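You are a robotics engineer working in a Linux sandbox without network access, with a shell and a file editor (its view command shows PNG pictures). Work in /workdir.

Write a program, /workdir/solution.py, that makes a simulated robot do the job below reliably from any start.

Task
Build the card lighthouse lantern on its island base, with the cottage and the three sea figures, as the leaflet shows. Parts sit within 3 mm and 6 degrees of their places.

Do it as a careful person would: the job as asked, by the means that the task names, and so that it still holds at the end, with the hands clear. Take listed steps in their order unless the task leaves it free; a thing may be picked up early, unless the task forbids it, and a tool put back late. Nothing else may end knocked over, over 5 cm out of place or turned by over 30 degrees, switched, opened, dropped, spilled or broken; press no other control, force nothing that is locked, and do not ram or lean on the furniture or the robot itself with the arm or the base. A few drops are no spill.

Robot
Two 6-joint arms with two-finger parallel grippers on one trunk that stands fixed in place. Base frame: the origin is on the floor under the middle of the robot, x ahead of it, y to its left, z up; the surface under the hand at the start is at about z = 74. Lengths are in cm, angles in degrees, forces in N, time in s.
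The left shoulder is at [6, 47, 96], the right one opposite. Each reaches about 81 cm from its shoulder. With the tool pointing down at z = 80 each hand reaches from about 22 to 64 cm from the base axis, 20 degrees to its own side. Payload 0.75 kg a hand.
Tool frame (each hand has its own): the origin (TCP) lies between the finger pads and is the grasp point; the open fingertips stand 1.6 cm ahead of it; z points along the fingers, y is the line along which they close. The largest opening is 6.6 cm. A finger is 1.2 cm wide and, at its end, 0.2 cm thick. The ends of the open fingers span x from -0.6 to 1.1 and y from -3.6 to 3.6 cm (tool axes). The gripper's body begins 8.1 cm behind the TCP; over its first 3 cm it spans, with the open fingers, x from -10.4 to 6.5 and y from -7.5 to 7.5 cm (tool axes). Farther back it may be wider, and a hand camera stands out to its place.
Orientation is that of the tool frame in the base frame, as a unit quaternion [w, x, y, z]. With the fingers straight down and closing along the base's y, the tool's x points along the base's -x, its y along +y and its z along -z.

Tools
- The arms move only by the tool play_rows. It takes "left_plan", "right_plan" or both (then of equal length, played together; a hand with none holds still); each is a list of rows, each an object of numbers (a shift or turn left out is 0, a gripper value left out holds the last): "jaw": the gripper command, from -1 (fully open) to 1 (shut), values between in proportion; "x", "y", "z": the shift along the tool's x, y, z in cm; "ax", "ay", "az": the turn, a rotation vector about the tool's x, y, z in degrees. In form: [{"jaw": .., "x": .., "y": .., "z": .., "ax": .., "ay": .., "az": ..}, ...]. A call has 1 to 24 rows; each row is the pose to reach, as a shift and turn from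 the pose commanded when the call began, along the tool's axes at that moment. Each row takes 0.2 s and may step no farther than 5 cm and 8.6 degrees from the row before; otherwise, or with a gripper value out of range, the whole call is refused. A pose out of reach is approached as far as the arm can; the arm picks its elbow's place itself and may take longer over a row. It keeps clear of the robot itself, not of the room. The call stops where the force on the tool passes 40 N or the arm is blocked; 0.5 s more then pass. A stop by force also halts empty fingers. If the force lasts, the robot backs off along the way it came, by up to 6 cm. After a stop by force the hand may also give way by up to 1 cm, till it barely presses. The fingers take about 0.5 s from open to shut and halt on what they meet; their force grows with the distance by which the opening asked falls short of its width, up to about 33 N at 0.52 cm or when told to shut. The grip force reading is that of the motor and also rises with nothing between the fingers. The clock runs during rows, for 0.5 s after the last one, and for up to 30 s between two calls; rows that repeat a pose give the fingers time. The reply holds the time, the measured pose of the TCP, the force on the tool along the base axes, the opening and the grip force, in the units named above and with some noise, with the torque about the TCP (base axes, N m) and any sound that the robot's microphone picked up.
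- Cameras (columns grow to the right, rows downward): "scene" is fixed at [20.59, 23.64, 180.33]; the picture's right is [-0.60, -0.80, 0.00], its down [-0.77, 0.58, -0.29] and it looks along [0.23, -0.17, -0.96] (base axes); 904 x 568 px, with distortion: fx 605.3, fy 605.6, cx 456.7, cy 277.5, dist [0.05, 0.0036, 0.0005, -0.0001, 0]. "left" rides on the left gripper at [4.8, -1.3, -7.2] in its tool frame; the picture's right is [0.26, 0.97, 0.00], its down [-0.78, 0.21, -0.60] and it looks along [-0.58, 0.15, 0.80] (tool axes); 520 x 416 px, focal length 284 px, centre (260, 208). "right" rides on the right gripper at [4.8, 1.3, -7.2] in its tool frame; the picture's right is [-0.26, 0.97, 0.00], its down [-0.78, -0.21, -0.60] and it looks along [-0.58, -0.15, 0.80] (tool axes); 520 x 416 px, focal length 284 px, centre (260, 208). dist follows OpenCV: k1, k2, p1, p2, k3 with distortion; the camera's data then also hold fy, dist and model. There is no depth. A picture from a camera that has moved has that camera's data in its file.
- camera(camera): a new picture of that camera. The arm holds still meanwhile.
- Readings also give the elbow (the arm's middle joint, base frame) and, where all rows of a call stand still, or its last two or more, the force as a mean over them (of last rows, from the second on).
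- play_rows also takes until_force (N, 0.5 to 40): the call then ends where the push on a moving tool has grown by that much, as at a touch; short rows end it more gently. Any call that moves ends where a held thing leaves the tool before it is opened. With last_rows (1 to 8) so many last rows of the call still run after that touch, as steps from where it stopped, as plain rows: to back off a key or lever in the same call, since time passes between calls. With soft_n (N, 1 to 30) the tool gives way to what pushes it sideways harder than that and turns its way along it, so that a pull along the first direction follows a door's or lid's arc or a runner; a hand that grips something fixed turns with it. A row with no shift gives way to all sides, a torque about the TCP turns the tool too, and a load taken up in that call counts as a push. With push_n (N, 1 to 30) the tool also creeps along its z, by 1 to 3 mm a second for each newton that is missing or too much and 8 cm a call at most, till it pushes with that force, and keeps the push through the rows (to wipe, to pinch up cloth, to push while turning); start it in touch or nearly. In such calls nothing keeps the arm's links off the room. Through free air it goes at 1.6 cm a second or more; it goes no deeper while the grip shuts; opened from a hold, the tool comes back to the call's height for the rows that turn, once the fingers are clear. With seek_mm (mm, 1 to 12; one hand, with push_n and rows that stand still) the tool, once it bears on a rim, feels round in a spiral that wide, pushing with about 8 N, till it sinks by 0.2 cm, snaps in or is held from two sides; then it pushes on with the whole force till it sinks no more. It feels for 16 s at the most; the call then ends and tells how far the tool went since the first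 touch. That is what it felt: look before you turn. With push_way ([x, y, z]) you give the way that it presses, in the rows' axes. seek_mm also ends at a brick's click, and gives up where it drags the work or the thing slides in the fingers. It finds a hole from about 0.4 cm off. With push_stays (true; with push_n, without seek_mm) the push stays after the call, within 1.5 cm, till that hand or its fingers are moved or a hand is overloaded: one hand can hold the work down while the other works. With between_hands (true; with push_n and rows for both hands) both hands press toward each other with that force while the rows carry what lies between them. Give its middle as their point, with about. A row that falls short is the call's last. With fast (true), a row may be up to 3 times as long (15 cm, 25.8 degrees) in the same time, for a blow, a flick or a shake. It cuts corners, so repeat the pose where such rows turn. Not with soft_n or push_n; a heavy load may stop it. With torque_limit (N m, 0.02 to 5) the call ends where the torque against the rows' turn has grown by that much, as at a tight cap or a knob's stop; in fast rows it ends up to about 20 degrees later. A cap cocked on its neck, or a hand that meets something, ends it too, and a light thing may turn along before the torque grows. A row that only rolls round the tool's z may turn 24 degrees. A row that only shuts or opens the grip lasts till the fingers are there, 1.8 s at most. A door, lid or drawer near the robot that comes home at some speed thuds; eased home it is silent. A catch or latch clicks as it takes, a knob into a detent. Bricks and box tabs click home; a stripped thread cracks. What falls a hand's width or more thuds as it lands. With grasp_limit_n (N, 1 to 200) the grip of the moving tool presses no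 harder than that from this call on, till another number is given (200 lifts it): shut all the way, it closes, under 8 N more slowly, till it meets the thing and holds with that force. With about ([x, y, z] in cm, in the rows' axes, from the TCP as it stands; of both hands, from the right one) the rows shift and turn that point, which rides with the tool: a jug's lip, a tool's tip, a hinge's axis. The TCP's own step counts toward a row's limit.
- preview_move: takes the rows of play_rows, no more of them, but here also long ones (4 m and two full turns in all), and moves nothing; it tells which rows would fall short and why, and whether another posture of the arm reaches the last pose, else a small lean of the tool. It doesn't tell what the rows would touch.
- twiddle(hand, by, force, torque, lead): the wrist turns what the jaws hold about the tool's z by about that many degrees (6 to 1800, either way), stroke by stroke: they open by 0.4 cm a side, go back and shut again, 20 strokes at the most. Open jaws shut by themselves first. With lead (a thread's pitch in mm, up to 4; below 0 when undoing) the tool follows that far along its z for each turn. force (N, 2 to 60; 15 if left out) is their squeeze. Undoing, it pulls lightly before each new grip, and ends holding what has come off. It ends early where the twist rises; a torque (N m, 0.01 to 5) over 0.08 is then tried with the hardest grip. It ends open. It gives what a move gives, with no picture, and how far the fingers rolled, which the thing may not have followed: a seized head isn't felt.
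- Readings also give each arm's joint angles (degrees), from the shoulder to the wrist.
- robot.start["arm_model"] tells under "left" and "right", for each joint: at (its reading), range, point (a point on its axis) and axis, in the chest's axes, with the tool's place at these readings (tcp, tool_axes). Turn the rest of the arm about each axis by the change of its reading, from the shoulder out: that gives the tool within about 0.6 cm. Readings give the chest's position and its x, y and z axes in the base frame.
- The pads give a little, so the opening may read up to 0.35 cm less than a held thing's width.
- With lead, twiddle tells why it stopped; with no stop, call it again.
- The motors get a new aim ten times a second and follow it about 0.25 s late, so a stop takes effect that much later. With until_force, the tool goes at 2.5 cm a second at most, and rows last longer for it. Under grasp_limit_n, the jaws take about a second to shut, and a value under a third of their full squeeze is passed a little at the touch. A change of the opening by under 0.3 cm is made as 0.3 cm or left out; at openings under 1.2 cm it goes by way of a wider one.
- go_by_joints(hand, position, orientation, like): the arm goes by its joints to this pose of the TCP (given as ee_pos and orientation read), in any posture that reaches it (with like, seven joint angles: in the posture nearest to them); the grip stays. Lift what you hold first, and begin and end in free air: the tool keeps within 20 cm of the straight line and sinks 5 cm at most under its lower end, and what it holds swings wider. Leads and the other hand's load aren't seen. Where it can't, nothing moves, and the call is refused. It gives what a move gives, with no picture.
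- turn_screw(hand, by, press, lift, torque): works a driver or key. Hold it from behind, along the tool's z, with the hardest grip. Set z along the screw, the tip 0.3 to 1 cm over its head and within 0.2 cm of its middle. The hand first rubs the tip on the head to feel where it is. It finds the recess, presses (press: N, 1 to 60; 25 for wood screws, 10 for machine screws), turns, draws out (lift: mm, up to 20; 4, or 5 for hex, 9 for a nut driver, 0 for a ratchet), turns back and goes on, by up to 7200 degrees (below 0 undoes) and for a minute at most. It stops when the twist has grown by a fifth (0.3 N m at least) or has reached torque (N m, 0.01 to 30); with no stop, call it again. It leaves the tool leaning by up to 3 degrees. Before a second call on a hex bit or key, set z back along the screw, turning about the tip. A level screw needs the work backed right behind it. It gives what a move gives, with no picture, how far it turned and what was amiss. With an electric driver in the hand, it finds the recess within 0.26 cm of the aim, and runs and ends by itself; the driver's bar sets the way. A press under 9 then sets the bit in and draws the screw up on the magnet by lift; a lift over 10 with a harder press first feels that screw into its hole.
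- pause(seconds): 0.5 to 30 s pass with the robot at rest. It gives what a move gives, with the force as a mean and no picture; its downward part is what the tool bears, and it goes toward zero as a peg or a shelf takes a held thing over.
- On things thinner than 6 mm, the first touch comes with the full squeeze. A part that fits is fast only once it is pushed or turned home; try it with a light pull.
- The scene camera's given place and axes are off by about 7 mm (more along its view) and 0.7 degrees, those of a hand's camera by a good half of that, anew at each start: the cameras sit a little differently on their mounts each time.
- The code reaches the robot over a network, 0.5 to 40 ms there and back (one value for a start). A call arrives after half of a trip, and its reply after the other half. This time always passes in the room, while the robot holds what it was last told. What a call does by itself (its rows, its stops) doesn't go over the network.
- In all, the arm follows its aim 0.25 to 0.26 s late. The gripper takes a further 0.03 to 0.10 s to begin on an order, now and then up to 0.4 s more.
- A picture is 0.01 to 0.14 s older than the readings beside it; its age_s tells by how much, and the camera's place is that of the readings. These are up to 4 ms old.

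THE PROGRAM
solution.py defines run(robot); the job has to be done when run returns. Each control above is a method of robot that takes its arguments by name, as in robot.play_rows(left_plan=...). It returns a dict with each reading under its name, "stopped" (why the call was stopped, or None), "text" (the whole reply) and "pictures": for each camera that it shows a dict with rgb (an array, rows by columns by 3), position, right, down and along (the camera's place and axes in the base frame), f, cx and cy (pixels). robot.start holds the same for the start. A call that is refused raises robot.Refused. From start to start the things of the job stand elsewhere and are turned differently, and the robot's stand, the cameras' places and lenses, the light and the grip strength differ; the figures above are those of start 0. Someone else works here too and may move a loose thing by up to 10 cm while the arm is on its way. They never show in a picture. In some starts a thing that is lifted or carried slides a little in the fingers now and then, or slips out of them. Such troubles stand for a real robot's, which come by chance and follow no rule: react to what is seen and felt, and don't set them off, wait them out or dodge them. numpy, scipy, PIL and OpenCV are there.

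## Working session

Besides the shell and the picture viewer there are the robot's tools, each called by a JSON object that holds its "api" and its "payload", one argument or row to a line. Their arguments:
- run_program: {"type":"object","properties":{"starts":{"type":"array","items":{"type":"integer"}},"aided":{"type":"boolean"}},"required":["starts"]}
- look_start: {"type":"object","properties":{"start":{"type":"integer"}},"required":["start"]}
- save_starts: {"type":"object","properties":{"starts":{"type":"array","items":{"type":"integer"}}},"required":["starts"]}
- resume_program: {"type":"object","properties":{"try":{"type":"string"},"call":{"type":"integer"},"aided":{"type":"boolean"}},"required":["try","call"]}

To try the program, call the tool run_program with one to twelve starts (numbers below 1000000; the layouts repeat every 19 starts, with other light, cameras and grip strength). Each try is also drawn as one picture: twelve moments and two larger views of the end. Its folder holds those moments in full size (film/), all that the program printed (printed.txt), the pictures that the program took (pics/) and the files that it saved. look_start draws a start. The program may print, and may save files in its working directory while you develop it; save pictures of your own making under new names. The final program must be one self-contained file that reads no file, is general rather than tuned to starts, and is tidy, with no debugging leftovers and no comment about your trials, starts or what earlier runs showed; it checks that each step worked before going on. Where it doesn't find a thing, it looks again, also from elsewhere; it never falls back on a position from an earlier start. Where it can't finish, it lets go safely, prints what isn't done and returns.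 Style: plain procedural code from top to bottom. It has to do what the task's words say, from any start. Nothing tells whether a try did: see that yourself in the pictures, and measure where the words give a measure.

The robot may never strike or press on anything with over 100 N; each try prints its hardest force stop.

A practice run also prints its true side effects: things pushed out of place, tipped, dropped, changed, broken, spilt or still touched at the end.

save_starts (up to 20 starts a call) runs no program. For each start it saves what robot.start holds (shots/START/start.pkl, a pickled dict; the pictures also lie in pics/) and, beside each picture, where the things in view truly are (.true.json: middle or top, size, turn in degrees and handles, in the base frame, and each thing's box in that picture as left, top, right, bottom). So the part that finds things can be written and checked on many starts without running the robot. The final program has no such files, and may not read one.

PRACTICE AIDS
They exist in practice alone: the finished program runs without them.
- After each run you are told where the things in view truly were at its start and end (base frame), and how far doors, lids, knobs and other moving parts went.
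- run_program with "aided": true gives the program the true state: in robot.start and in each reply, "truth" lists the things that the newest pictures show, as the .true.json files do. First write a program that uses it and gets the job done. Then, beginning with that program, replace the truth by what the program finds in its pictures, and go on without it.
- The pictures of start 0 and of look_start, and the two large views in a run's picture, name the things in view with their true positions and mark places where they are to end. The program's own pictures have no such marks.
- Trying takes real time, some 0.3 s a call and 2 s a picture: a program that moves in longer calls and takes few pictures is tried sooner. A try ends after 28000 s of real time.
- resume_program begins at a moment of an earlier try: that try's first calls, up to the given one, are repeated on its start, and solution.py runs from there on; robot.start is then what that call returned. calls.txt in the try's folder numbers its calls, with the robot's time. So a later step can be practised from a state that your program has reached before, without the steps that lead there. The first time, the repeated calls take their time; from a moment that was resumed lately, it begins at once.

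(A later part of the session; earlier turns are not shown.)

```bash
cd /workdir/dev; cat p4_belief.py
```

```text
# ---------------------------------------------------------------- what is where

CARDS = ('gable', 'wall', 'whale', 'seahorse', 'boat')
ROUND = ('drum1', 'drum2', 'drum3', 'drum4', 'drum5', 'gallery', 'light', 'glazing', 'dome')
LATTICED = ('gallery', 'glazing')
STEPS = ('gable a', 'gable b', 'wall a', 'wall b', 'roof') + ROUND + CARDS[2:]
ARM_DOUBT = np.repeat([1.3, .15, .3, .07, .25], [6, 3, 3, 3, 3])
ROWS = {name: slice(36 + 6 * k, 42 + 6 * k) for k, name in enumerate(('island',) + STEPS)}
ROWS.update(left=slice(0, 18), right=slice(18, 36))


def kind_of(name):
    return name.split()[0]


def middle(name):
    return apply(things[name]['pose'], things[name]['shape']['centre'])


def believe(name, T, shift, turn):
    """Start afresh with a thing at this pose, uncertain by so much along its own axes."""
    things.setdefault(name, dict(shape=SHAPES[kind_of(name)], name=name))['pose'] = T
    world['spread'][ROWS[name]] = world['spread'][:, ROWS[name]] = 0
    doubt(name, shift, turn)


def forget(name):
    """Strike out a thing that is not where it was believed to be; the search for it begins there."""
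    note('FORGET', name, middle(name), truth(name))  #DBG
    world['leads'].append(middle(name) * (1, 1, 0) + MAT * Z)
    del things[name]


def doubt(name, shift, turn):
    world['spread'][ROWS[name], ROWS[name]] += spread_of(shift, turn)


def doubt_grip(hand, scale=1):
    """A held part may have slid and turned between the pads, but hardly across them."""
    across = (.025, .6) if kind_of(hand['load']) in CARDS else (.04, 1.5)
    spread = spread_of((.12 * scale, across[0], .12 * scale), (across[1], 2.5 * scale, across[1]))
    H = np.kron(np.eye(2), hand['grip'][:3, :3].T) @ about(CONTACT, hand['grip'][:3, 3])
    world['spread'][ROWS[hand['load']], ROWS[hand['load']]] += H @ spread @ H.T


def ground(points):
    """The height of the table, the mat, the island, the leaning leaflet or the robot's beam at these points."""
    if 'island' not in things:
        return np.full(np.shape(points)[:-1], MAT)
    x, y, _ = np.moveaxis(apply(inv(things['island']['pose']), points), -1, 0)
    height = np.where((MAT_EDGES[0] < x) & (x < MAT_EDGES[1]) & (MAT_EDGES[2] < y) & (y < MAT_EDGES[3]), MAT, TABLE)
    height = height + DECK * ((abs(x) < ISLAND[0]) & (abs(y) < ISLAND[1]))
    slope = np.clip((x - LEAFLET['x']) / LEAFLET['dx'], 0, 1) * (LEAFLET['z1'] - LEAFLET['z0'])
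    height = height + slope * ((LEAFLET['y0'] < y) & (y < LEAFLET['y1']))
    return np.where(np.asarray(points)[..., 0] < BEAM['front'], BEAM['top'], height)


def gripper(T, opening):
    return [body(SHAPES[part + side], T @ pose(sign * opening / 2 * Y))
            for part in ('finger_', 'knuckle_') for side, sign in (('a', 1), ('b', -1))]


def holder_of(kind):
    return 'long_holder' if kind == 'wall' else 'holder'


def holders():
    """The card holders as (kind, pose, the card that stands in it)."""
    return [(holder_of(kind_of(name)), thing['pose'], name) for name, thing in things.items() if thing.get('racked')
            ] + world['empty holders']


def furniture():
    bodies = [body(SHAPES['table'], pose())] + [body(SHAPES[kind], T, name) for kind, T, name in holders()]
    if 'island' in things:
        T = things['island']['pose']
        bodies += [body(SHAPES['mat'], T, 'island'), body(SHAPES['leaflet'], T)]
    return bodies


def scenery(hand, tool=None):
    """All that this hand's camera may show."""
    far = other(hand)
    return (list(things.values()) + furniture() + gripper(hand['tool'] if tool is None else tool, hand['opening'])
            + gripper(far['tool'], far['opening']) + [body(SHAPES['palm'], far['tool'])])


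def find_mount(hand, view):
    """Correct the camera's place on the hand by the outline of the fingers."""
    grey = dict(view, image=np.repeat(view['image'].max(-1, keepdims=True), 3, -1), pose=hand['mount'])
    fingers = gripper(pose(), hand['opening'])
    found = fit(grey, fingers[:2], fingers[2:], hand['mount'][:3, 3], hand['mount_spread'])
    if found['share'] > .6:
        hand['mount'] = inv(found['motion']) @ hand['mount']
        hand['mount_spread'] = found['spread'] + spread_of(.01, .02)
    note('mount', hand['side'], found['share'], found['step'])  #DBG


def snap(hand):
    """Take a picture. The arm's errors change with its posture, so they are less sure than at the last one."""
    view = view_of(world['robot'].camera(camera=hand['side'])['pictures'][hand['side']])
    if hand['opening'] > 6.4 and hand['mount_spread'][0, 0] > .02 ** 2:
        find_mount(hand, view)
    for arm in hands.values():
        kept = np.r_[np.ones(12), np.full(6, np.exp(-norm(arm['q'] - arm['seen_at']) / 60))]
        rows = ROWS[arm['side']]
        arm['error'] *= kept
        arm['seen_at'] = arm['q']
        world['spread'][rows] *= kept[:, None]
        world['spread'][:, rows] *= kept
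        world['spread'][rows, rows] += np.diag((1 - kept ** 2) * ARM_DOUBT ** 2 + np.repeat([0, .012, .04], [12, 3, 3]) ** 2)
    refresh()
    view.update(pose=hand['tool'] @ hand['mount'], hand=hand)
    expose(view, scenery(hand))
    keep(view)  #DBG
    return view


def influence(name, hand, pivot):
    """How each unknown moves a thing, about the pivot, against the camera of a hand."""
    H = np.zeros((6, len(world['spread'])))
    T = things[name]['pose']
    H[:, ROWS[name]] = about(T[:3, 3], pivot) @ np.kron(np.eye(2), T[:3, :3])
    for arm in hands.values():
        share = (arm['load'] == name) - (arm is hand)
        H[:, ROWS[arm['side']]] = share * about(arm['tool'][:3, 3], pivot) @ misreading(arm, arm['q'])
    return H


def correct(change):
    for hand in hands.values():
        hand['error'] += change[ROWS[hand['side']]]
        if hand['load']:
            hand['grip'] = hand['grip'] @ pose(*np.split(change[ROWS[hand['load']]], 2))
    for name, thing in things.items():
        thing['pose'] = thing['pose'] @ pose(*np.split(change[ROWS[name]], 2))
    refresh()


def learn(H, information, pull, bias):
    """A step of the Kalman filter over all things and both arms, with the measurement in information form."""
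    gain = world['spread'] @ H.T @ inv(np.eye(6) + information @ (bias + H @ world['spread'] @ H.T))
    world['spread'] -= gain @ information @ H @ world['spread']
    world['spread'] = (world['spread'] + world['spread'].T) / 2
    correct(gain @ pull)


def pin(name, T, shift, turn):
    """Learn that a thing rests at this pose, give or take so much along its own axes."""
    offset, information = inv(things[name]['pose']) @ T, inv(spread_of(shift, turn))
    learn(np.eye(len(world['spread']))[ROWS[name]], information,
          information @ np.r_[offset[:3, 3], turn_of(offset)], np.zeros((6, 6)))


def sight(view, name):
    """Fit a thing to the picture, and learn from it about the thing and the arms.

    Returns whether it is there, or None if the picture can't show it.
    """
    hand, pivot = view['hand'], middle(name)
    view['pose'] = hand['tool'] @ hand['mount']
    bodies = scenery(hand)
    movers, others = [b for b in bodies if b['name'] == name], [b for b in bodies if b['name'] != name]
    visible = len(outline(view, movers, others, 4, PROFILE[::5])[0])
    if visible < 14:
        return None
    H = influence(name, hand, pivot)
    expected = H @ world['spread'] @ H.T
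    spread = 2.5 * expected + spread_of(.04, .2)
    ray = pivot - view['pose'][:3, 3]
    blur = np.sqrt(np.trace(spread[:3, :3]) + np.trace(spread[3:, 3:]) * np.radians(things[name]['shape']['radius'] / 2) ** 2)
    found = fit(view, movers, others, pivot, spread, blur * view['f'] / norm(ray) > 4)
    note('  sight', hand['side'], name, found['share'], found['count'], found['step'], 'sd', np.sqrt(np.diag(expected)))  #DBG
    surprise = found['step'] @ np.linalg.solve(4 * expected + spread_of(.12, 1.5), found['step'])
    if found['share'] < (.45 if name in LATTICED else .6) or found['count'] < 12 or surprise > 14:
        if surprise > 14: note('  SURPRISE', name, surprise)  #DBG
        return False if visible >= 30 else None
    information = inv(found['spread'])
    bias = spread_of(.012, .08 if name == 'island' else .3)
    bias[:3, :3] += np.outer(ray, ray) * (.001 if name == 'island' else .004) ** 2
    learn(H, information - inv(spread), information @ found['step'], bias)
    view['pose'] = hand['tool'] @ hand['mount']
    return True


def confirm(views, name):
    """Whether the pictures show a thing at or near the pose believed, or None if they can't tell."""
    for slack in (0, .3):
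        doubt(name, slack, 20 * slack)
        verdicts = [sight(view, name) for view in views]
        if any(verdicts):
            return True
    return False if False in verdicts else None


def look(hand):
    """A picture, with the camera's pose corrected by the island where that shows."""
    view = snap(hand)
    if 'island' in things:
        sight(view, 'island')
    return view


# ---------------------------------------------------------------- searching

MARKS = dict(sea=('island',), navy=('gallery', 'glazing', 'roof'), red=('drum1', 'drum3', 'drum5', 'dome'),
             gable=('gable',), whale=('whale',), amber=('seahorse',), wall=('wall', 'boat'), white=('drum2', 'drum4'),
             yellow=('light',))
PLAIN = ('table', 'mat', 'tan', 'finger', 'sand')


def patches(view, paint):
    """Places on the bench, the boldest first, where a paint shows that no known thing accounts for."""
    grid = np.stack(np.meshgrid(np.arange(20, 86, .25), np.arange(-58, 62, .25), [MAT + 1.8]), -1)[:, :, 0]
    pixels, depth = project(view, grid)
    near = in_frame(view, pixels, 2) & (depth > 3) & (norm(grid - view['pose'][:3, 3], axis=-1) < 52)
    seen = tint(sample(cv2.GaussianBlur(view['image'], (0, 0), .8), pixels)[near] / view['gain'])
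    miss = norm(seen[:, None] - tint(COLOURS[[PAINT_NAMES.index(p) for p in (paint,) + PLAIN]] * .8), axis=-1)
    near[near] = (miss.argmin(1) == 0) & (miss[:, 0] < .12 + .25 * norm(tint(np.float32(PAINT[paint]))[:2]))
    around = np.array([[0, 0], [3, 0], [-3, 0], [0, 3], [0, -3]])
    shown = cast(view, pixels[near][:, None] + around, scenery(view['hand']))[2]
    near[near] = np.isin(shown, [PAINT_NAMES.index(p) for p in ('table', 'mat', 'wood')]).all(1)
    density = cv2.GaussianBlur(near.astype(np.float32), (0, 0), 16 if paint == 'sea' else 4.5)
    places = []
    while density.max() > .1 and len(places) < 6:
        places.append(grid.reshape(-1, 3)[density.argmax()])
        density[norm(grid - places[-1], axis=-1) < (12 if paint == 'sea' else 4)] = 0
    return places


def attitudes(kind, tumbled):
    """The ways in which a kind of thing may rest: its turn, and how unsure that is."""
    if kind == 'island':
        return [(pose(turn=yaw * Z), (.7, .7, 12)) for yaw in (0, 30, -30)]
    if kind in CARDS:
        return [(pose(turn=turn_of(things['island']['pose'])), (1, 1.5, 5))]
    if kind == 'roof':
        return [(pose(turn=yaw * Z), (4, 4, 12)) for yaw in range(0, 180, 30)]
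    if not tumbled:
        return [(pose(), (9, 9, .5))]
    return [(pose(turn=yaw * Z) @ pose(turn=tilt * Y), (12, 12, 16))
            for tilt, count in ((28, 4), (90, 8), (180, 1)) for yaw in np.arange(count) * 360 / count]


def identify(view, kinds, place, tumbled):
    """The kind of thing, and the pose, that account best for a patch of paint. A close call scores nothing."""
    bodies, results = scenery(view['hand']), []
    for kind in kinds:
        shape = SHAPES[kind]
        for T, turn in attitudes(kind, tumbled):
            floor = MAT if kind == 'island' else ground(place)
            height = shape['centre'][2] * T[2, 2] - apply(T, shape['points'])[:, 2].min()
            ray = place - view['pose'][:3, 3]
            pivot = place + ray * (floor + height - place[2]) / ray[2]
            T = pose(pivot - apply(T, shape['centre'])) @ T
            reach = 3 if kind == 'island' else 1.1
            for spread in (spread_of((reach, reach, .3), turn), spread_of((.3, .3, .25), np.divide(turn, 2))):
                movers = [body(shape, T)] + [body(SHAPES[holder_of(kind)], T)] * (kind in CARDS)
                found = fit(view, movers, bodies, apply(T, shape['centre']), spread)
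                T = found['motion'] @ T
                if found['share'] < .25:
                    break
            corners = apply(T, shape['points'])
            afloat = 0 if kind == 'island' else abs((corners[:, 2] - ground(corners)).min())
            score = found['share'] * found['count'] / (found['count'] + 10) / (1 + (afloat / 2.2) ** 4)
            results.append((score, kind, T))
    score, kind, T = max(results, key=lambda result: result[0])
    rival = max((result[0] for result in results if result[1] != kind), default=0)
    note('  identify', place, tumbled, kind, score, rival)  #DBG
    return score * (score > rival + .12), kind, T


def missing():
    return [name for name in ('island',) + STEPS if name not in things]


def overlaps(kind, T, name):
    """Whether a thing of this kind at pose T would stand in a known one."""
    theirs = apply(things[name]['pose'], things[name]['shape']['points'][::7])
    return norm(theirs[:, :2] - apply(T, SHAPES[kind]['centre'])[:2], axis=1).min() < (2.5 if kind in CARDS else 1)


def discover(view, tumbled=False):
    """Search a picture for the things that are still missing."""
    for paint, kinds in MARKS.items():
        if not any(kind_of(name) in kinds for name in missing()) or (paint != 'sea' and 'island' in missing()):
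            continue
        for place in patches(view, paint):
            explained = cast(view, project(view, place[None])[0], list(things.values()))[3][0] >= 0
            if explained or (kinds[0] in CARDS and ground(place) != MAT and place[1] > 0):
                continue
            score, kind, T = identify(view, kinds, place, tumbled and kinds[0] in ROUND)
            if score < .55 or any(overlaps(kind, T, name) for name in things if name != 'island'):
                continue
            names = [name for name in ('island',) + STEPS if kind_of(name) == kind]
            name = min(names, key=lambda n: things[n]['score'] if n in things else 0)
            if name in things and things[name]['score'] > score - .05:
                continue
            if name == 'island':
                believe(name, pose((*T[:2, 3], MAT), heading(T[:, 0]) * Z), (.7, .7, .01), (.03, .03, 2))
            else:
                believe(name, T, *(((.3, .3, .05), (.5, 1, 2)) if kind in CARDS else (.35, 4)))
            things[name].update(score=score, racked=kind in CARDS)
            sight(view, name)
            if name == 'island':
                expose(view, scenery(view['hand']))
                break


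def loose():
    """The parts that lie about."""
    held = [hand['load'] for hand in hands.values()]
    return [name for name in STEPS if name in things and name not in held and not things[name].get('seated')]


def vanished(view, name):
    """Whether a picture shows the bare bench where a thing should be."""
    bodies, points = scenery(view['hand']), apply(things[name]['pose'], things[name]['shape']['points'][::3])
    pixels = project(view, .8 * points[:, None] + .2 * middle(name))[0]
    there, gone = (tint(cast(view, pixels, shown)[1]) for shown in (bodies, [b for b in bodies if b['name'] != name]))
    seen = tint(sample(view['image'], pixels))
    telling = in_frame(view, pixels, 3) & (norm(there - gone, axis=-1) > .15)
    votes = (norm(seen - gone, axis=-1) < norm(seen - there, axis=-1))[telling]
    note('  vanished', name, len(votes), votes.mean() if len(votes) else None)  #DBG
    return len(votes) > 20 and votes.mean() > .7


def review(view):
    """Check that the loose parts in a picture are still there, and look for any that aren't."""
    for name in loose():
        if norm(middle(name) - view['pose'][:3, 3]) < 36 and confirm([view], name) is False and vanished(view, name):
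            forget(name)
    discover(view)
```

```bash
cd /workdir/dev; cat p5_plan.py p6_grasp.py
```

```text
# ---------------------------------------------------------------- planning

def hull(points, margin):
    """A convex piece as the planes of its faces, moved out by a margin, and points along its edges."""
    shell = ConvexHull(points)
    ends = np.array(points)[shell.simplices]
    rims = np.linspace(ends, np.roll(ends, 1, 1), 4, endpoint=False).reshape(-1, 3)
    return np.unique(shell.equations.round(4), axis=0) - [0, 0, 0, margin], np.unique(rims.round(3), axis=0), margin


def box_corners(x0, x1, y0, y1, z0, z1):
    return [(x, y, z) for x in (x0, x1) for y in (y0, y1) for z in (z0, z1)]


PALM_PIECES = [hull(box_corners(*box), .5) for box in PALM]
FINGER_PIECES = [(sign, hull(np.unique(SHAPES[part + side]['tris'].reshape(-1, 3), axis=0), margin))
                 for part, margin in (('finger_', .05), ('knuckle_', .3)) for side, sign in (('a', 1), ('b', -1))]
SPARSE = {kind: shape['points'][np.unique(np.round(shape['points'] / .35), axis=0, return_index=True)[1]]
          for kind, shape in SHAPES.items()}
BULK = {kind: hull(SPARSE[kind][::3] if kind in ROUND else SPARSE[kind], 0) for kind in ROUND + CARDS + ('roof',)}


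def pieces_of(opening, load=None):
    """The gripper, and a load as (kind, grip), as convex pieces in the tool's frame."""
    placed = [(pose(), piece) for piece in PALM_PIECES]
    placed += [(pose(sign * opening / 2 * Y), piece) for sign, piece in FINGER_PIECES]
    if load:
        placed.append((load[1], BULK[load[0]]))
    planes = [piece[0] @ inv(T) for T, piece in placed]
    return dict(planes=np.vstack(planes).astype(np.float32), starts=np.cumsum([0] + [len(p) for p in planes[:-1]]),
                points=np.vstack([apply(T, piece[1]) for T, piece in placed]),
                margins=np.concatenate([np.full(len(piece[1]), piece[2]) for _, piece in placed]))


def pieces_now(hand):
    return pieces_of(hand['opening'], hand['load'] and (kind_of(hand['load']), hand['grip']))


def clutter(poses):
    """Points on things at these poses and on the card holders."""
    points = [apply(T, SPARSE[kind_of(name)]) for name, T in poses.items() if name != 'island']
    points += [apply(T, SPARSE[kind]) for kind, T, _ in holders()]
    return np.vstack([np.zeros((0, 3))] + points)


def standing(*left_out):
    held = [hand['load'] for hand in hands.values()]
    return {name: thing['pose'] for name, thing in things.items() if name not in left_out and name not in held}


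def arm_points(hand, q, pieces):
    """Points on a gripper, its load and the forearm."""
    T = true_tool(hand, q)
    elbow = apply(pose(hand['shoulder'], q[0] * Z) @ pose(turn=q[1] * Y), LINKS[2])
    forearm = np.linspace(elbow, T[:3, 3] - WRIST * T[:3, 2], 12)[:, None] + 3.5 * np.r_[np.eye(3), -np.eye(3)]
    return np.vstack([apply(T, pieces['points']), forearm.reshape(-1, 3)])


def clearance(T, pieces, points, grounded=True):
    """The free distance round the gripper at this pose, up to 3 cm."""
    own = apply(T, pieces['points'])
    room = min(3, (own[:, 2] - ground(own) - pieces['margins']).min()) if grounded else 3
    near = points[((points > own.min(0) - 3) & (points < own.max(0) + 3)).all(1)]
    if room > 0 and len(near):
        outside = (pieces['planes'] @ inv(T)).astype(np.float32) @ np.c_[near, np.ones(len(near))].T.astype(np.float32)
        room = min(room, np.maximum.reduceat(outside, pieces['starts']).min())
    return room


def leaning(azimuth, lean):
    """The tool pointing down and leaning towards an azimuth, with its camera behind."""
    return pose(turn=azimuth * Z) @ pose(turn=(180 - lean) * Y)


def raised(T, height):
    return pose(height * Z) @ T


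def route(hand, goal):
    """Postures that lead to the goal clear of all things and of the other hand, or None."""
    pieces, far = pieces_now(hand), other(hand)
    points, partner = clutter(standing()), arm_points(far, far['q'], pieces_now(far))

    def room(q):
        T = true_tool(hand, q)
        height = apply(T, pieces['points'])[:, 2].min() - MAT
        return min(clearance(T, pieces, points), clearance(T, pieces, partner, False) - 1.5, height - 5)

    if min(clearance(raised(true_tool(hand, goal), -depth), pieces, partner, False) for depth in (0, 5)) < 2:
        return None
    start = hand['q']
    ends = [(chain(hand, q)[0], min(room(q), 1.5) - .25) for q in (start, goal)]

    def free(a, b):
        for q in between(hand, a, b, 1.5, 5)[:-1] + [b]:
            T = chain(hand, q)[0]
            needed = min(1.3, *(spare + .15 * norm(T[:3, 3] - end[:3, 3]) for end, spare in ends))
            if room(q) < needed:
                return False
        return True

    rng = np.random.default_rng(0)
    up, back = np.array([0, -1, .25, 0, .75, 0]), np.array([0, -1, 1.2, 0, -.2, 0])
    detours = [(0, 0), (4, 0), (0, 8), (9, 0), (6, 10), (16, 0), (0, 22), (14, 14), (25, 10)]
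    for k in range(120):
        if k < len(detours):
            shift = detours[k][0] * up + detours[k][1] * back
            vias = [start + shift, goal + shift][:2 * bool(k)]
        else:
            vias = [q + rng.uniform(0, 20) * up + rng.uniform(0, 25) * back + rng.normal(0, 6, 6) for q in (start, goal)]
        path = [np.clip(q, LOWEST, HIGHEST) for q in vias] + [goal]
        if all(free(a, b) for a, b in zip([start] + path, path)):
            return path
    return None


def travel(hand, goal):
    """Move a hand through free air, if need be after the other one has made way."""
    for _ in range(2):
        path = route(hand, goal)
        note('travel', hand['side'], goal, path and len(path))  #DBG
        if path:
            return drive(hand, path)
        drive(other(hand), route(other(hand), other(hand)['rest']) or [])
    give_up(f"the {hand['side']} hand finds no free way")


def park(hand):
    if norm(hand['q'] - hand['rest']) > 8:
        travel(hand, hand['rest'])


def vantages(hand, target, distances, leans, avoid=np.zeros((0, 3))):
    """Free poses from which the hand's camera has the target between its fingers, with their costs."""
    pieces, points = pieces_of(WIDEST), clutter(standing())
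    ray = hand['mount'][:3, :3] @ unit(np.array([0, -.12, 1]))
    options = []
    for azimuth in range(-120, 121, 15):
        for lean in leans:
            for rank, distance in enumerate(distances):
                T = leaning(azimuth, lean)
                T[:3, 3] = target - apply(T, hand['mount'][:3, 3] + distance * ray)
                cost = strain(posture(hand, T)) + .3 * rank
                if cost < 2.5 and clearance(T, pieces, points) > 1.5 and clearance(T, pieces, avoid, False) > 2.5:
                    options.append((cost, T))
    return sorted(options, key=lambda option: option[0])


def inspect(hand, target, distance, lean, nth, thorough):
    """Search a place on the bench with a hand's camera, if the hand can get a view of it."""
    options = vantages(hand, np.array(target), (distance, distance + 5), (lean, lean + 15))
    if options:
        travel(hand, posture_for(hand, options[min(nth, len(options) - 1)][1]))
        view = look(hand)
        review(view)
        if thorough:
            discover(view, tumbled=True)


def survey():
    """Look where parts were last, then over the whole bench from ever new places, until all are found."""
    rounds = [(32, 5, 0, ((52, 8), (36, 12), (38, 36), (62, 34))),
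              (24, 0, 0, ((52, 18), (34, 6), (34, 28), (46, 42), (62, 6), (66, 28))),
              (26, 20, 3, ((48, 10), (32, 18), (40, 44), (62, 16), (64, 42)))]
    while world['leads']:
        lead = world['leads'].pop()
        for distance, lean, nth in ((30, 5, 0), (26, 15, 4)):
            if missing():
                inspect(hands['left' if lead[1] > -3 else 'right'], lead, distance, lean, nth, nth > 0)
    for number, (distance, lean, nth, spots) in enumerate(rounds):
        for hand in hands.values():
            for x, y in spots:
                if missing():
                    park(other(hand))
                    inspect(hand, (x, y * np.sign(hand['shoulder'][1]), MAT), distance, lean, nth, number > 0)
    world['leads'].clear()


# ---------------------------------------------------------------- seats and grips

def seat(spot, z, entry, support='island', yaw=0, lead=.45, clear=0, drops=(0,)):
    """A part's place on the island, with the heights over it at which it enters, is clear and may be let go.

    The part is lined up by its lead above the entry.
    """
    return dict(pose=pose((*spot, z), yaw * Z), entry=entry, lead=lead, clear=max(entry + lead + 1.5, clear + 2),
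                drops=drops, support=support, final=True)


COTTAGE = np.mean(GABLE_SLOTS, axis=0)
NOTCH = 1.97
LANTERN = DECK + 5 * DRUM['h'] + GALLERY['deck']
SEATS = {
    'gable a': seat(GABLE_SLOTS[0], DECK - 1, 1, yaw=90),
    'gable b': seat(GABLE_SLOTS[1], DECK - 1, 1, yaw=90),
    'wall a': seat(COTTAGE + (1.92, 0), DECK, 4.9, drops=(0, .7, 1.4)),
    'wall b': seat(COTTAGE - (1.92, 0), DECK, 4.9, drops=(0, .7, 1.4)),
    'roof': seat(COTTAGE, DECK + 3.65, .3, clear=2.6),
    **{name: seat(SPIGOT, DECK + k * DRUM['h'], .6, (('island',) + ROUND)[k]) for k, name in enumerate(ROUND[:6])},
    'light': seat(SPIGOT, LANTERN, .6, 'gallery', clear=1.1),
    'glazing': seat(SPIGOT, LANTERN, .6, 'gallery', lead=2.9),
    'dome': seat(SPIGOT, LANTERN + GLAZING['top'] - DOME['z0'], .55, 'glazing'),
    **{name: seat(spot, DECK - 1, 1) for name, spot in FIGURE_SLOTS.items()}}

# The point of the tool that meets a part, and for each kind its width and the places where it may be met.
CONTACT = np.array([.36, 0, 1.15])
GRIPS = dict(
    gable=(.2, [(0, 0, 5.3)]), wall=(.2, [(0, y, 3.35) for y in (0, -1.3, 1.3)]), roof=(1.41, [(0, 0, 4.25)]),
    **{name: (2 * radius - .22, [(0, 0, 2.)]) for name, radius in zip(ROUND, DRUMS)},
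    gallery=(5.66, [(0, 0, 1.2)]), light=(2.4, [(0, 0, 1.6)]), glazing=(3.99, [(0, 0, 3.85)]),
    dome=(4.6, [(0, 0, 1.35)]), whale=(.2, [(0, 0, 3.5)]), seahorse=(.2, [(0, 0, 4.9)]), boat=(.2, [(0, 0, 4.5)]))


def seated(name):
    return things.get(name, {}).get('seated', False)


def seat_of(name):
    """Where a part belongs, going by the part that bears it where that is in place."""
    entry = SEATS[name]
    if seated(entry['support']):
        T = things[entry['support']]['pose'] @ inv(SEATS[entry['support']]['pose']) @ entry['pose']
        return dict(entry, pose=T)
    return dict(entry, pose=things['island']['pose'] @ entry['pose'])


def spins(kind):
    """The turns about its upright axis that leave a part as it was."""
    count = 24 if kind in ROUND else 1 if kind in FIGURE_SLOTS else 2
    return [pose(turn=360 * k / count * Z) for k in range(count)]


def grips(kind):
    """Poses of the tool on a part, and what speaks against each."""
    azimuths = (0,) if kind in ROUND else (0, 90) if kind == 'roof' else (90, -90) if kind in FIGURE_SLOTS else (90,)
    leans = np.r_[-175:-60:10, -60:61:5, 65:180:10] if kind in ROUND else np.r_[-60:61:5]
    return [(pose(place) @ leaning(azimuth, lean) @ pose(-CONTACT), .1 * bool(k) + .4 * (min(abs(lean), 90) / 45) ** 2)
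            for k, place in enumerate(GRIPS[kind][1]) for azimuth in azimuths for lean in leans]


def loose_opening(kind):
    return min(GRIPS[kind][0] + 1.2, WIDEST)


def way_out(T):
    """The upward direction in which open fingers leave a part."""
    return unit(Z - T[2, 1] * T[:3, 1])


def awkwardness(hand, T, pieces, points, clear, worst=np.inf):
    """What speaks against the tool coming down to this pose from so far above it."""
    if T[2, 2] > -.35 or abs(T[2, 1]) > .6:
        return np.inf
    cost = strain(posture(hand, T) - hand['error'][:6]) + 4 * T[2, 1] ** 2
    if cost < worst:
        above = pose(clear * way_out(T)) @ T
        cost += strain(posture(hand, above) - hand['error'][:6]) / 2
        cost += sum(2 * np.exp(-norm(gap(T, failed) / np.repeat([6, 25], 3)) ** 2) for failed in hand['failures'])
    if cost < worst:
        room = min(clearance(T, pieces, points), clearance(above, pieces, points))
        return cost + 2 * max(.9 - room, 0) ** 2 if room > .1 else np.inf
    return np.inf


def best_spin(hand, kind, T, grip, pieces, points, clear):
    """The least awkward of the tool poses that hold a part at pose T in this grip."""
    best = (np.inf, T @ grip)
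    for spin in spins(kind):
        cost = awkwardness(hand, T @ spin @ grip, pieces, points, clear, best[0])
        best = min(best, (cost, T @ spin @ grip), key=lambda entry: entry[0])
    return best


def ratings(kind, T, scene, clear, heights=(0,)):
    """For each hand and grip, how awkward it is to take or leave a part at this pose."""
    pieces, points = pieces_of(loose_opening(kind)), clutter(scene)
    if kind == 'roof':
        points = np.vstack([points, apply(T, SPARSE[kind][SPARSE[kind][:, 2] < 3])])
    return np.array([[min(best_spin(hand, kind, raised(T, h), grip, pieces, points, clear - h)[0] + .2 * h for h in heights)
                      + cost / 2 for grip, cost in grips(kind)] for hand in hands.values()])


def free_spots(scene):
    """Three spots on the mat, well apart and away from all things."""
    points, spots = clutter(scene), []
    grid = apply(things['island']['pose'], [(x, y, 0) for x in range(-16, 8, 2) for y in range(-14, 29, 2) if x < -12 or y > 18])
    merit = np.minimum(norm(grid[:, None, :2] - points[::5, :2], axis=-1).min(1, initial=99), 9) - .04 * norm(grid[:, :2] - (38, 4), axis=1)
    for _ in range(3):
        spots.append(grid[merit.argmax()])
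        merit[norm(grid - spots[-1], axis=1) < 9] = -9
    return spots


def resting_places(name, scene):
    """Free places where a part may be set down, to be taken anew."""
    kind, kit = kind_of(name), things['island']['pose']
    if kind in CARDS:
        free = [figure for figure in FIGURE_SLOTS if kind in FIGURE_SLOTS and figure != kind
                and all(norm(T[:2, 3] - seat_of(figure)['pose'][:2, 3]) > 2 for T in scene.values() if T is not kit)]
        return [dict(seat_of(figure), final=False) for figure in free]
    if kind == 'roof':
        turns = [pose(turn=yaw * Z) for yaw in range(0, 180, 45)]
    else:
        turns = [pose()] + [pose(turn=yaw * Z) @ pose(turn=90 * Y) for yaw in range(0, 360, 45)] * bool(things[name]['pose'][2, 2] < .5)
    places = []
    for spot in free_spots(scene):
        for T in turns:
            shift = spot - apply(T, SHAPES[kind]['centre']) * (1, 1, 0) - apply(T, SPARSE[kind])[:, 2].min() * Z
            places.append(dict(seat((0, 0), 0, 0, clear=1), pose=pose(shift) @ T, final=False))
    return places


def plan(name, scene, early=None):
    """The next move of a part on its way to the seat: cost, hand, grip and the place to leave it.

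    Where no good grip serves both ends, the part goes by way of one or two resting places.  With an
    early scene, it has to go to a resting place now, and on to its seat in the later scene.
    """
    kind, goal = kind_of(name), seat_of(name)
    last = ratings(kind, goal['pose'], scene, goal['clear'], goal['drops'])
    first = ratings(kind, things[name]['pose'], early or scene, 4)
    options = [] if early else [((first + last).min(), first + last, goal)]
    if early or options[0][0] > 4:
        places = resting_places(name, {**scene, **(early or {})} if kind in CARDS else early or scene)
        stages = [ratings(kind, place['pose'], scene, place['clear']) for place in places]
        onward = [(stage + last).min() for stage in stages]
        for stage, direct, place in zip(stages, onward, places):
            rest = min(direct, min((stage + second).min() + cost + 2 for second, cost in zip(stages, onward)))
            options.append(((first + stage).min() + rest + 1.5, first + stage, place))
    cost, table, place = min(options, key=lambda option: option[0], default=(np.inf, first, goal))
    side, number = np.unravel_index(table.argmin(), table.shape)
    return cost, list(hands.values())[side], grips(kind)[number][0], place


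def scene_before(name):
    """The bench as it will be when a part's turn comes."""
    before = STEPS[:STEPS.index(name)]
    return {**standing(name), **{done: seat_of(done)['pose'] for done in before}}
```

```bash
cd /workdir/dev; cat p7_work.py p9_run.py p9_main.py hooks.py
```

```text
# ---------------------------------------------------------------- taking and leaving

def holding(hand):
    width = GRIPS[kind_of(hand['load'])][0]
    return max(width - .6, .035) < hand['opening'] < width + .3


def hover(hand, T, height):
    """The pose, so far out of a grip, from which the nimble joints alone bring the tool down to pose T."""
    q = posture_for(hand, T)
    return true_tool(hand, q + nimble_step(hand, q, height * way_out(T), apply(T, CONTACT)))


def approach(hand, name, grip):
    """Look at a part from close by and bring the open fingers round it. Returns the tool's pose on the part."""
    kind = kind_of(name)
    pieces, points = pieces_of(loose_opening(kind)), clutter(standing(name))
    hold = inv(things[name]['pose']) @ best_spin(hand, kind, things[name]['pose'], grip, pieces, points, 4)[1]
    T = things[name]['pose'] @ hold
    hand['failures'].append(T)
    way, focus = way_out(T), pose(CONTACT)
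    wide = min(clearance(pose(h * way) @ T, pieces_of(WIDEST), points) for h in (0, 4)) > .7
    set_jaws(hand, WIDEST if wide else loose_opening(kind))
    travel(hand, posture_for(hand, pose(4 * way - 3 * T[:3, 2]) @ T))
    for attempt in range(3):
        view, planned = look(hand), T
        if not confirm([view], name):
            forget(name)
        review(view)
        T = things[name]['pose'] @ hold if name in things else pose()
        if world['leads'] or norm(gap(T, planned) / np.repeat([2, 12], 3)) > 1:
            hand['failures'].pop()
            give_up(f'things by the {kind} are not where they were')
        if attempt and norm(astray(hand, hover(hand, T, 2.6), focus)) < .5:
            break
        steer(hand, hover(hand, T, 2.6), focus, .2, way)
    tolerance = np.array((.2, .07, .2) if kind in CARDS else (.15, .12, .15))
    for height in (1.7, .8, 0, 0, 0):
        point = apply(hand['tool'], CONTACT)
        ease(hand, apply(T, CONTACT) + height * way - point, point)
        note('   descent', astray(hand, pose(height * way) @ T, focus))  #DBG
        if norm(astray(hand, T, focus) / tolerance) < 1:
            break
    return hold


def take(hand, name, grip):
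    """Grip a part and lift it."""
    kind, hold = kind_of(name), approach(hand, name, grip)
    miss = gap(inv(hand['tool']) @ things[name]['pose'] @ hold @ pose(CONTACT), pose(CONTACT))
    note('  grasp miss', miss, truth(name))  #DBG
    if norm(miss[:3]) > .6:
        give_up(f'the hand did not reach the {kind}')
    set_jaws(hand, 0, 200 if kind in CARDS else 10)
    hand.update(load=name, grip=pose(CONTACT + miss[:3] * (1, 0, 1), miss[3:] * Y) @ pose(-CONTACT) @ inv(hold))
    note('  gripped', name, hand['opening'])  #DBG
    if not holding(hand):
        doubt(name, .3, 5)
        let_go(hand)
        give_up(f'the {kind} was not gripped')
    if things[name].pop('racked', False):
        world['empty holders'].append((holder_of(kind), things[name]['pose'], None))
    believe(name, hand['tool'] @ hand['grip'], .02, .3)
    doubt_grip(hand)
    creep(hand, 3.5 * Z, foot(hand))
    hand['failures'].clear()


def foot(hand):
    return things[hand['load']]['pose'][:3, 3]


def neighbours(name, T):
    """The two parts of the model that are nearest to a pose."""
    built = [part for part, thing in things.items() if thing.get('seated') and part != name]
    return sorted((part for part in built if norm(middle(part) - T[:3, 3]) < 6.5),
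                  key=lambda part: norm(middle(part) - T[:3, 3]))[:2]


def insight(hand, tool, name, fixed):
    """How much a picture from this pose of a hand tells about a part's place against fixed things."""
    view, bodies = dict(hand['lens'], pose=tool @ hand['mount']), scenery(hand, tool)
    spread = np.zeros((6, 6))
    for names in ([name], fixed):
        points, _, normals, _ = outline(view, [b for b in bodies if b['name'] in names],
                                        [b for b in bodies if b['name'] not in names], 6, np.array([-2., 2.]))
        J = np.einsum('ni,nij->nj', normals, flow(view, points, things[name]['pose'][:3, 3]))
        spread += inv(J.T @ J + inv(spread_of(.5, 5)))
    return inv(spread + spread_of(.01, .2))


def post_watch(hand, name, T):
    """Bring the free hand's camera to where it best sees a part meet its place, the tool at pose T."""
    far = other(hand)
    set_jaws(far, WIDEST)
    sweep = np.vstack([arm_points(hand, posture_for(hand, raised(T, h)), pieces_now(hand)) for h in (0, 4, 8)])
    spot = (T @ hand['grip'])[:3, 3]
    hand['tool'] = raised(T, 1)
    things[name]['pose'] = hand['tool'] @ hand['grip']
    fixed = ['island'] + neighbours(name, T @ hand['grip'])
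    own, options = insight(hand, hand['tool'], name, fixed), []
    for cost, tool in vantages(far, spot + 1.5 * Z, (17, 21, 26), (5, 20, 35), sweep)[:40]:
        spread = inv(own + insight(far, tool, name, fixed))
        options.append((cost + 40 * np.sqrt(np.trace(spread[:3, :3]) + np.trace(spread[3:5, 3:5]) * .05 ** 2), tool))
    refresh()
    for cost, tool in sorted(options, key=lambda option: option[0])[:4]:
        path = route(far, posture_for(far, tool))
        note('  watch', cost, tool[:3, 3] - spot, path and len(path))  #DBG
        if path:
            drive(far, path)
            return [hand, far]
    park(far)
    return [hand]


def watch(eyes, name):
    """Look at a part, and at what it joins, with these hands."""
    views = [look(hand) for hand in eyes]
    for part in neighbours(name, things[name]['pose']):
        for view in views:
            sight(view, part)
    return confirm(views, name)


def check_load(eyes):
    """Make sure of how the part lies in the hand: it may have slid."""
    hand = eyes[0]
    for scale in (4, 8, 8):
        if holding(hand) and watch(eyes, hand['load']):
            return
        doubt_grip(hand, scale)
    give_up(f"the {kind_of(hand['load'])} is not seen in the hand")


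def aim(hand, height):
    """The pose of the tool that has the held part so high over its place."""
    support, place = hand['target']
    return raised(things[support]['pose'] @ place @ inv(hand['grip']), height)


def miss(hand, height):
    """The way from the held part to so high over its place."""
    return (aim(hand, height) @ hand['grip'])[:3, 3] - foot(hand)


def stir(hand, level, rounds):
    """Circle waist and wrist about the held part's place, so that from a rim it slips down to a level."""
    J, centre, drift = leverage(hand, foot(hand))[:2, [0, 4]], hand['command'], np.zeros(2)
    for k in range(6 * rounds):
        drift = np.clip(drift + .3 * np.linalg.solve(J.T @ J + .002 * np.eye(2), J.T @ miss(hand, 0)[:2]), -.6, .6)
        phase = np.radians(60 * k)
        waist, wrist = drift + (1 + k / 16) * np.array([.5 * np.sin(phase), -.8 * np.cos(phase)])
        glide(hand, centre + (waist, 0, 0, 0, wrist, 0))
        note('    stir', k, miss(hand, 0))  #DBG
        if foot(hand)[2] < level:
            break
    hand['neutral'][[0, 4]] = (hand['q'] + hand['sag'])[[0, 4]]
    return foot(hand)[2] < level


def lower(hand, height, guided=True):
    """Lower the held part in short steps, straight at its place or on the shoulder's arc. Returns whether it got down."""
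    while miss(hand, height)[2] < -.12:
        way = miss(hand, height)
        drop = way[2] / np.ceil(-way[2] / .9)
        level = foot(hand)[2] + drop + .13
        ease(hand, np.r_[way[:2], drop] if guided else drop * slant(hand, foot(hand)), foot(hand))
        note('  lowered' if guided else '  dipped', hand['load'], miss(hand, height))  #DBG
        if foot(hand)[2] > level and not stir(hand, level, 4 if kind_of(hand['load']) in CARDS and not guided else 2):
            return False
    return True


def poise(eyes, place):
    """Hold the part over the mouth of its place, on the arc along which the shoulder will lower it there."""
    hand, kind = eyes[0], kind_of(eyes[0]['load'])
    tolerance = np.array((.045, .045, .22) if kind in CARDS else (.1, .1, .22) if kind == 'roof' else (.06, .06, .22))
    for _ in range(5):
        check_load(eyes)
        q = posture_for(hand, aim(hand, place['entry']))
        q[1] += place['lead'] / leverage(hand, foot(hand))[2, 1]
        if strain(q) == np.inf:
            give_up(f'the {kind} has turned in the hand')
        frame = pose(foot(hand))
        frame[:3, 2] = slant(hand, foot(hand))
        T, focus = true_tool(hand, q), inv(hand['tool']) @ frame
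        note('  seen', hand['load'], astray(hand, T, focus), gap(T, hand['tool'])[3:], truth(hand['load']))  #DBG
        if norm(astray(hand, T, focus) / tolerance) < 1.3:
            return
        steer(hand, T, focus, tolerance)


def enter(eyes, place):
    """Bring the held part into the mouth of its place."""
    hand = eyes[0]
    for _ in range(4):
        poise(eyes, place)
        if lower(hand, max(place['entry'] - .35, 0), guided=False):
            return
        ease(hand, miss(hand, place['entry'] + place['lead'] + .5)[2] * slant(hand, foot(hand)), foot(hand))
        doubt_grip(hand)
    give_up(f"the {kind_of(hand['load'])} does not go in")


def choose_place(hand, places):
    """The first of some places that the held part can be put in, with the tool's pose there and the drop left.

    If there is none, the part is set down as it is held.
    """
    kind = kind_of(hand['load'])
    pieces, points = pieces_of(loose_opening(kind)), clutter(standing())
    for place in places:
        options = [(*best_spin(hand, kind, raised(place['pose'], drop), inv(hand['grip']), pieces, points, place['clear'] - drop), drop)
                   for drop in place['drops']]
        cost, T, drop = min(options, key=lambda option: option[0] + .2 * option[2])
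        if cost < np.inf:
            return place, T, drop
    put_down(hand)
    give_up(f'the {kind} was held askew')


def second_looks(eyes, name):
    """Look at a part as the hands stand, then from other places. Yields each time whether it has been seen."""
    seen = watch(eyes, name)
    yield seen
    for hand in hands.values():
        for _, T in vantages(hand, middle(name), (19, 25), (30, 15, 45))[:1]:
            travel(hand, posture_for(hand, T))
            set_jaws(hand, WIDEST)
            seen = watch([hand], name) or seen
            yield seen


def leave(hand, places):
    """Lower the held part into a place, let go and see whether it sits there."""
    name, (place, T, drop) = hand['load'], choose_place(hand, places)
    support = things[place['support']]
    target = inv(support['pose']) @ raised(T, -drop) @ hand['grip']
    hand['target'] = place['support'], target
    travel(hand, posture_for(hand, aim(hand, place['clear'] + .5)))
    doubt_grip(hand)
    eyes = post_watch(hand, name, T)
    come_in(hand, aim(hand, place['clear']))
    enter(eyes, place)
    if place['entry'] > NOTCH:
        lower(hand, NOTCH + 1)
        watch(eyes, name)
        note('  straddling', miss(hand, NOTCH + 1), truth(hand['load']))  #DBG
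        lower(hand, NOTCH + .35)
    lower(hand, drop)
    if watch(eyes, name) and miss(hand, drop)[2] < -.25:
        lower(hand, drop)
    note('  in', name, miss(hand, drop), hand['q'], truth(name))  #DBG
    let_go(hand)
    believe(name, support['pose'] @ target, .15, 3)
    for seen in second_looks(eyes, name):
        offset = inv(support['pose'] @ target) @ things[name]['pose']
        note('  left', name, seen, offset[:3, 3], turn_of(offset), truth(name))  #DBG
        if seen and not place['final']:
            return
        if seen and norm(offset[:3, 3]) < .28 and angle(offset[:3, 2], Z) < 5.5:
            things[name].update(seated=True, score=2)
            if name in ROUND:
                pin(name, support['pose'] @ target, (.03, .03, .015), (.2, .2, 90))
            return
    if not seen:
        forget(name)
    give_up(f'the {kind_of(name)} is not where it was put')


def put_down(hand):
    """Set the held part down on the mat just as it is held."""
    name, pieces, points = hand['load'], pieces_now(hand), clutter(standing())
    options = []
    for spot in free_spots(standing()):
        for yaw in range(0, 360, 30):
            T = pose(spot, yaw * Z) @ pose(-middle(name)) @ hand['tool']
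            T = raised(T, MAT + .2 - (apply(T, pieces['points'])[:, 2] - pieces['margins']).min())
            options.append((awkwardness(hand, T, pieces, points, 4), T))
    cost, T = min(options, key=lambda option: option[0])
    if cost == np.inf:
        give_up(f'there is no room to put the {kind_of(name)} down')
    travel(hand, posture_for(hand, raised(T, 4)))
    come_in(hand, T)
    let_go(hand)
    forget(name)


def let_go(hand):
    name, hand['load'] = hand['load'], None
    set_jaws(hand, loose_opening(kind_of(name)))
    creep(hand, 4 * way_out(hand['tool']), apply(hand['tool'], CONTACT))
    if clearance(hand['tool'], pieces_of(WIDEST), clutter(standing())) > .5:
        set_jaws(hand, WIDEST)


# ---------------------------------------------------------------- the job

def begin(robot):
    for state in (hands, things, world):
        state.clear()
    unknowns = max(rows.stop for rows in ROWS.values())
    world.update({'robot': robot, 'spread': np.zeros((unknowns, unknowns)), 'empty holders': [], 'leads': []})
    for side in ('left', 'right'):
        shoulder = np.add(robot.start['arm_model'][side]['point'][1], robot.start['chest position'])
        signs = np.where([1, 0, 0, 1, 0, 1], -np.sign(shoulder[1]), 1)
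        hands[side] = dict(side=side, shoulder=shoulder, signs=signs, error=np.zeros(18), load=None, jaw=-1., sag=SAG,
                           failures=[])
        world['spread'][ROWS[side], ROWS[side]] = np.diag(ARM_DOUBT ** 2)
    take_readings(robot.start)
    for side, hand in hands.items():
        view, outward = view_of(robot.start['pictures'][side]), np.sign(hand['shoulder'][1])
        mount = inv(hand['tool']) @ view['pose']
        hand.update(mount=mount, lens=view, mount_spread=spread_of(.35, .25), seen_at=hand['q'],
                    rest=posture(hand, pose((33, 33 * outward, 98)) @ leaning(-25 * outward, 10)))
        find_mount(hand, view)
    for hand in hands.values():
        glide(hand, hand['q'] + SAG)


def sort_cards():
    """Of two equal cards, take first the one that stands in the way of the other."""
    for a, b in (STEPS[0:2], STEPS[2:4]):
        if middle(a)[1] > middle(b)[1]:
            first, second = things[a]['pose'], things[b]['pose']
            believe(a, second, .2, 1.5)
            believe(b, first, .2, 1.5)


def laden():
    return next((hand for hand in hands.values() if hand['load']), None)


def move(name, scene, early=None):
    """Take a part and put it in its seat, or in a resting place on its way there."""
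    cost, hand, grip, place = plan(name, scene, early)
    note('PLAN', name, cost, hand['side'], angle(-Z, grip[:3, 2]), place['final'], place['pose'][:3, 3])  #DBG
    if cost == np.inf:
        give_up(f'the {kind_of(name)} cannot be reached')
    hand['place'] = place
    take(hand, name, grip)
    leave(hand, [place])


def make_room(turn):
    """Move out now any later part that the growing model would put out of reach."""
    for name in loose():
        if name != turn and kind_of(name) not in CARDS and not things[name].get('reachable'):
            things[name]['reachable'] = True
            scene = scene_before(name)
            cost = plan(name, scene)[0]
            note('  outlook', name, cost)  #DBG
            if cost > 5 and plan(name, scene, standing(name))[0] < cost - 1:
                move(name, scene, standing(name))


def advance(name):
    """Do what is next for the part whose turn it is."""
    hand = laden()
    if hand:
        leave(hand, [hand['place']] + resting_places(hand['load'], standing()))
        return
    if world['leads'] or name not in things:
        survey()
    if name not in things:
        give_up(f'the {kind_of(name)} is not found')
    make_room(name)
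    move(name, standing(name))


def recover():
    """After a setback, get both hands under control and up into free air."""
    for hand in hands.values():
        if hand['command'] is None:
            glide(hand, hand['q'] + SAG)
        name = hand['load']
        if name and not holding(hand):
            let_go(hand)
            doubt(name, .5, 8)
            if not confirm([look(hand), look(other(hand))], name):
                forget(name)
        for _ in range(2):
            if clearance(hand['tool'], pieces_now(hand), clutter(standing())) < 1.5:
                creep(hand, 3.5 * way_out(hand['tool']), apply(hand['tool'], CONTACT))


def take_stock():
    """Find the island and the parts."""
    survey()
    for n in things: note('FOUND', n, middle(n), turn_of(things[n]['pose']), things[n]['score'], truth(n))  #DBG
    if set(missing()) & {'island', *STEPS[:4]}:
        give_up('not found: ' + ', '.join(missing()))
    pin('island', things['island']['pose'], .001, .001)
    sort_cards()


def succeeds(step, *arguments):
    try:
        step(*arguments)
    except (RuntimeError, world['robot'].Refused) as trouble:
        print('Setback:', trouble)
        note('TROUBLE', trouble)  #DBG
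        return False
    return True


def run(robot):
    begin(robot)
    ready = succeeds(take_stock) or succeeds(recover) and succeeds(take_stock)
    for name in STEPS:
        for _ in range(8):
            if ready and not seated(name) and not succeeds(advance, name):
                succeeds(recover)
        ready = seated(name)
    for hand in hands.values():
        if hand['load'] and not succeeds(put_down, hand):
            succeeds(let_go, hand)
        succeeds(park, hand)
    undone = [name for name in STEPS if not seated(name)]
    print('Not done: ' + ', '.join(undone) if undone else 'The lighthouse, the cottage and the figures are in place.')


import pickle as _pk, time as _tm, os as _os
_D = dict(n=0, t0=_tm.time(), t=0, truth={}, calls=0, log=None)
_NAME={'widest tower drum':'drum1','wide tower drum':'drum2','medium tower drum':'drum3','narrow tower drum':'drum4','narrowest tower drum':'drum5','tower gallery':'gallery','battery tea light':'light','lantern glazing':'glazing','lantern dome':'dome','cottage roof':'roof','cottage gable':'gable','cottage wall':'wall','whale figure':'whale','seahorse figure':'seahorse','boat figure':'boat'}
def _fmt(x):
    if isinstance(x, (float, np.floating)): return f'{x:.2f}'
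    if isinstance(x, np.ndarray): return '[' + ' '.join(f'{v:.2f}' for v in x.ravel()) + ']'
    return str(x)
def note(*a):
    print(f"{_D['calls']}|{_D['t']:.0f}|{_tm.time()-_D['t0']:.0f}", *map(_fmt, a), file=_D['log'], flush=True)
def state():
    return dict(hands={s: {k: (v.copy() if isinstance(v, np.ndarray) else v) for k, v in h.items() if k != 'lens'} for s, h in hands.items()},
                things={n: {k: v for k, v in t.items() if k != 'shape'} for n, t in things.items()},
                world=_pk.loads(_pk.dumps({k: v for k, v in world.items() if k != 'robot'})))
def keep(view):
    _D['n'] += 1
    note('PIC', _D['n'], view['hand']['side'], view['gain'])
    _pk.dump(dict(state(), image=view['image'].astype('u1'), side=view['hand']['side'], f=view['f'], centre=view['centre'], gain=view['gain'], truth=_D['truth']), open(f"s{_D['n']:03d}.pk", 'wb'))
def truth(name):
    c = [t for t in _D['truth'] or [] if _NAME.get(t['name']) == kind_of(name)]
    if not c or name not in things: return None
    t = min(c, key=lambda t: norm(middle(name) - t['centre']))
    return t['centre'], t['yaw'], t['tilt']
class _Spy:
    def __init__(self, robot): self.r = robot; self.start = robot.start; self.Refused = robot.Refused; _D['truth'] = robot.start.get('truth')
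    def __getattr__(self, k):
        def call(**kw):
            r = getattr(self.r, k)(**kw); _D['calls'] += 1; _D['t'] = r.get('t', _D['t']); _D['truth'] = r.get('truth', _D['truth']); _D['last'] = r
            if k == 'camera' and _D['n'] == 2: note('CAMKEYS', list(r), r['text'][:300])
            extra = [l for l in r['text'].split('\n') if any(w in l.lower() for w in ('sound', 'heard', 'short', 'left the', 'microphone'))]
            if extra: note('TEXT', extra)
            return r
        return call
_run = run
def run(robot):
    _D.update(log=open('log.txt', 'w'), t0=_tm.time(), n=0, calls=0)
    try:
        _run(_Spy(robot))
    finally:
        note('END'); _pk.dump(state(), open('end.pk', 'wb'))
```

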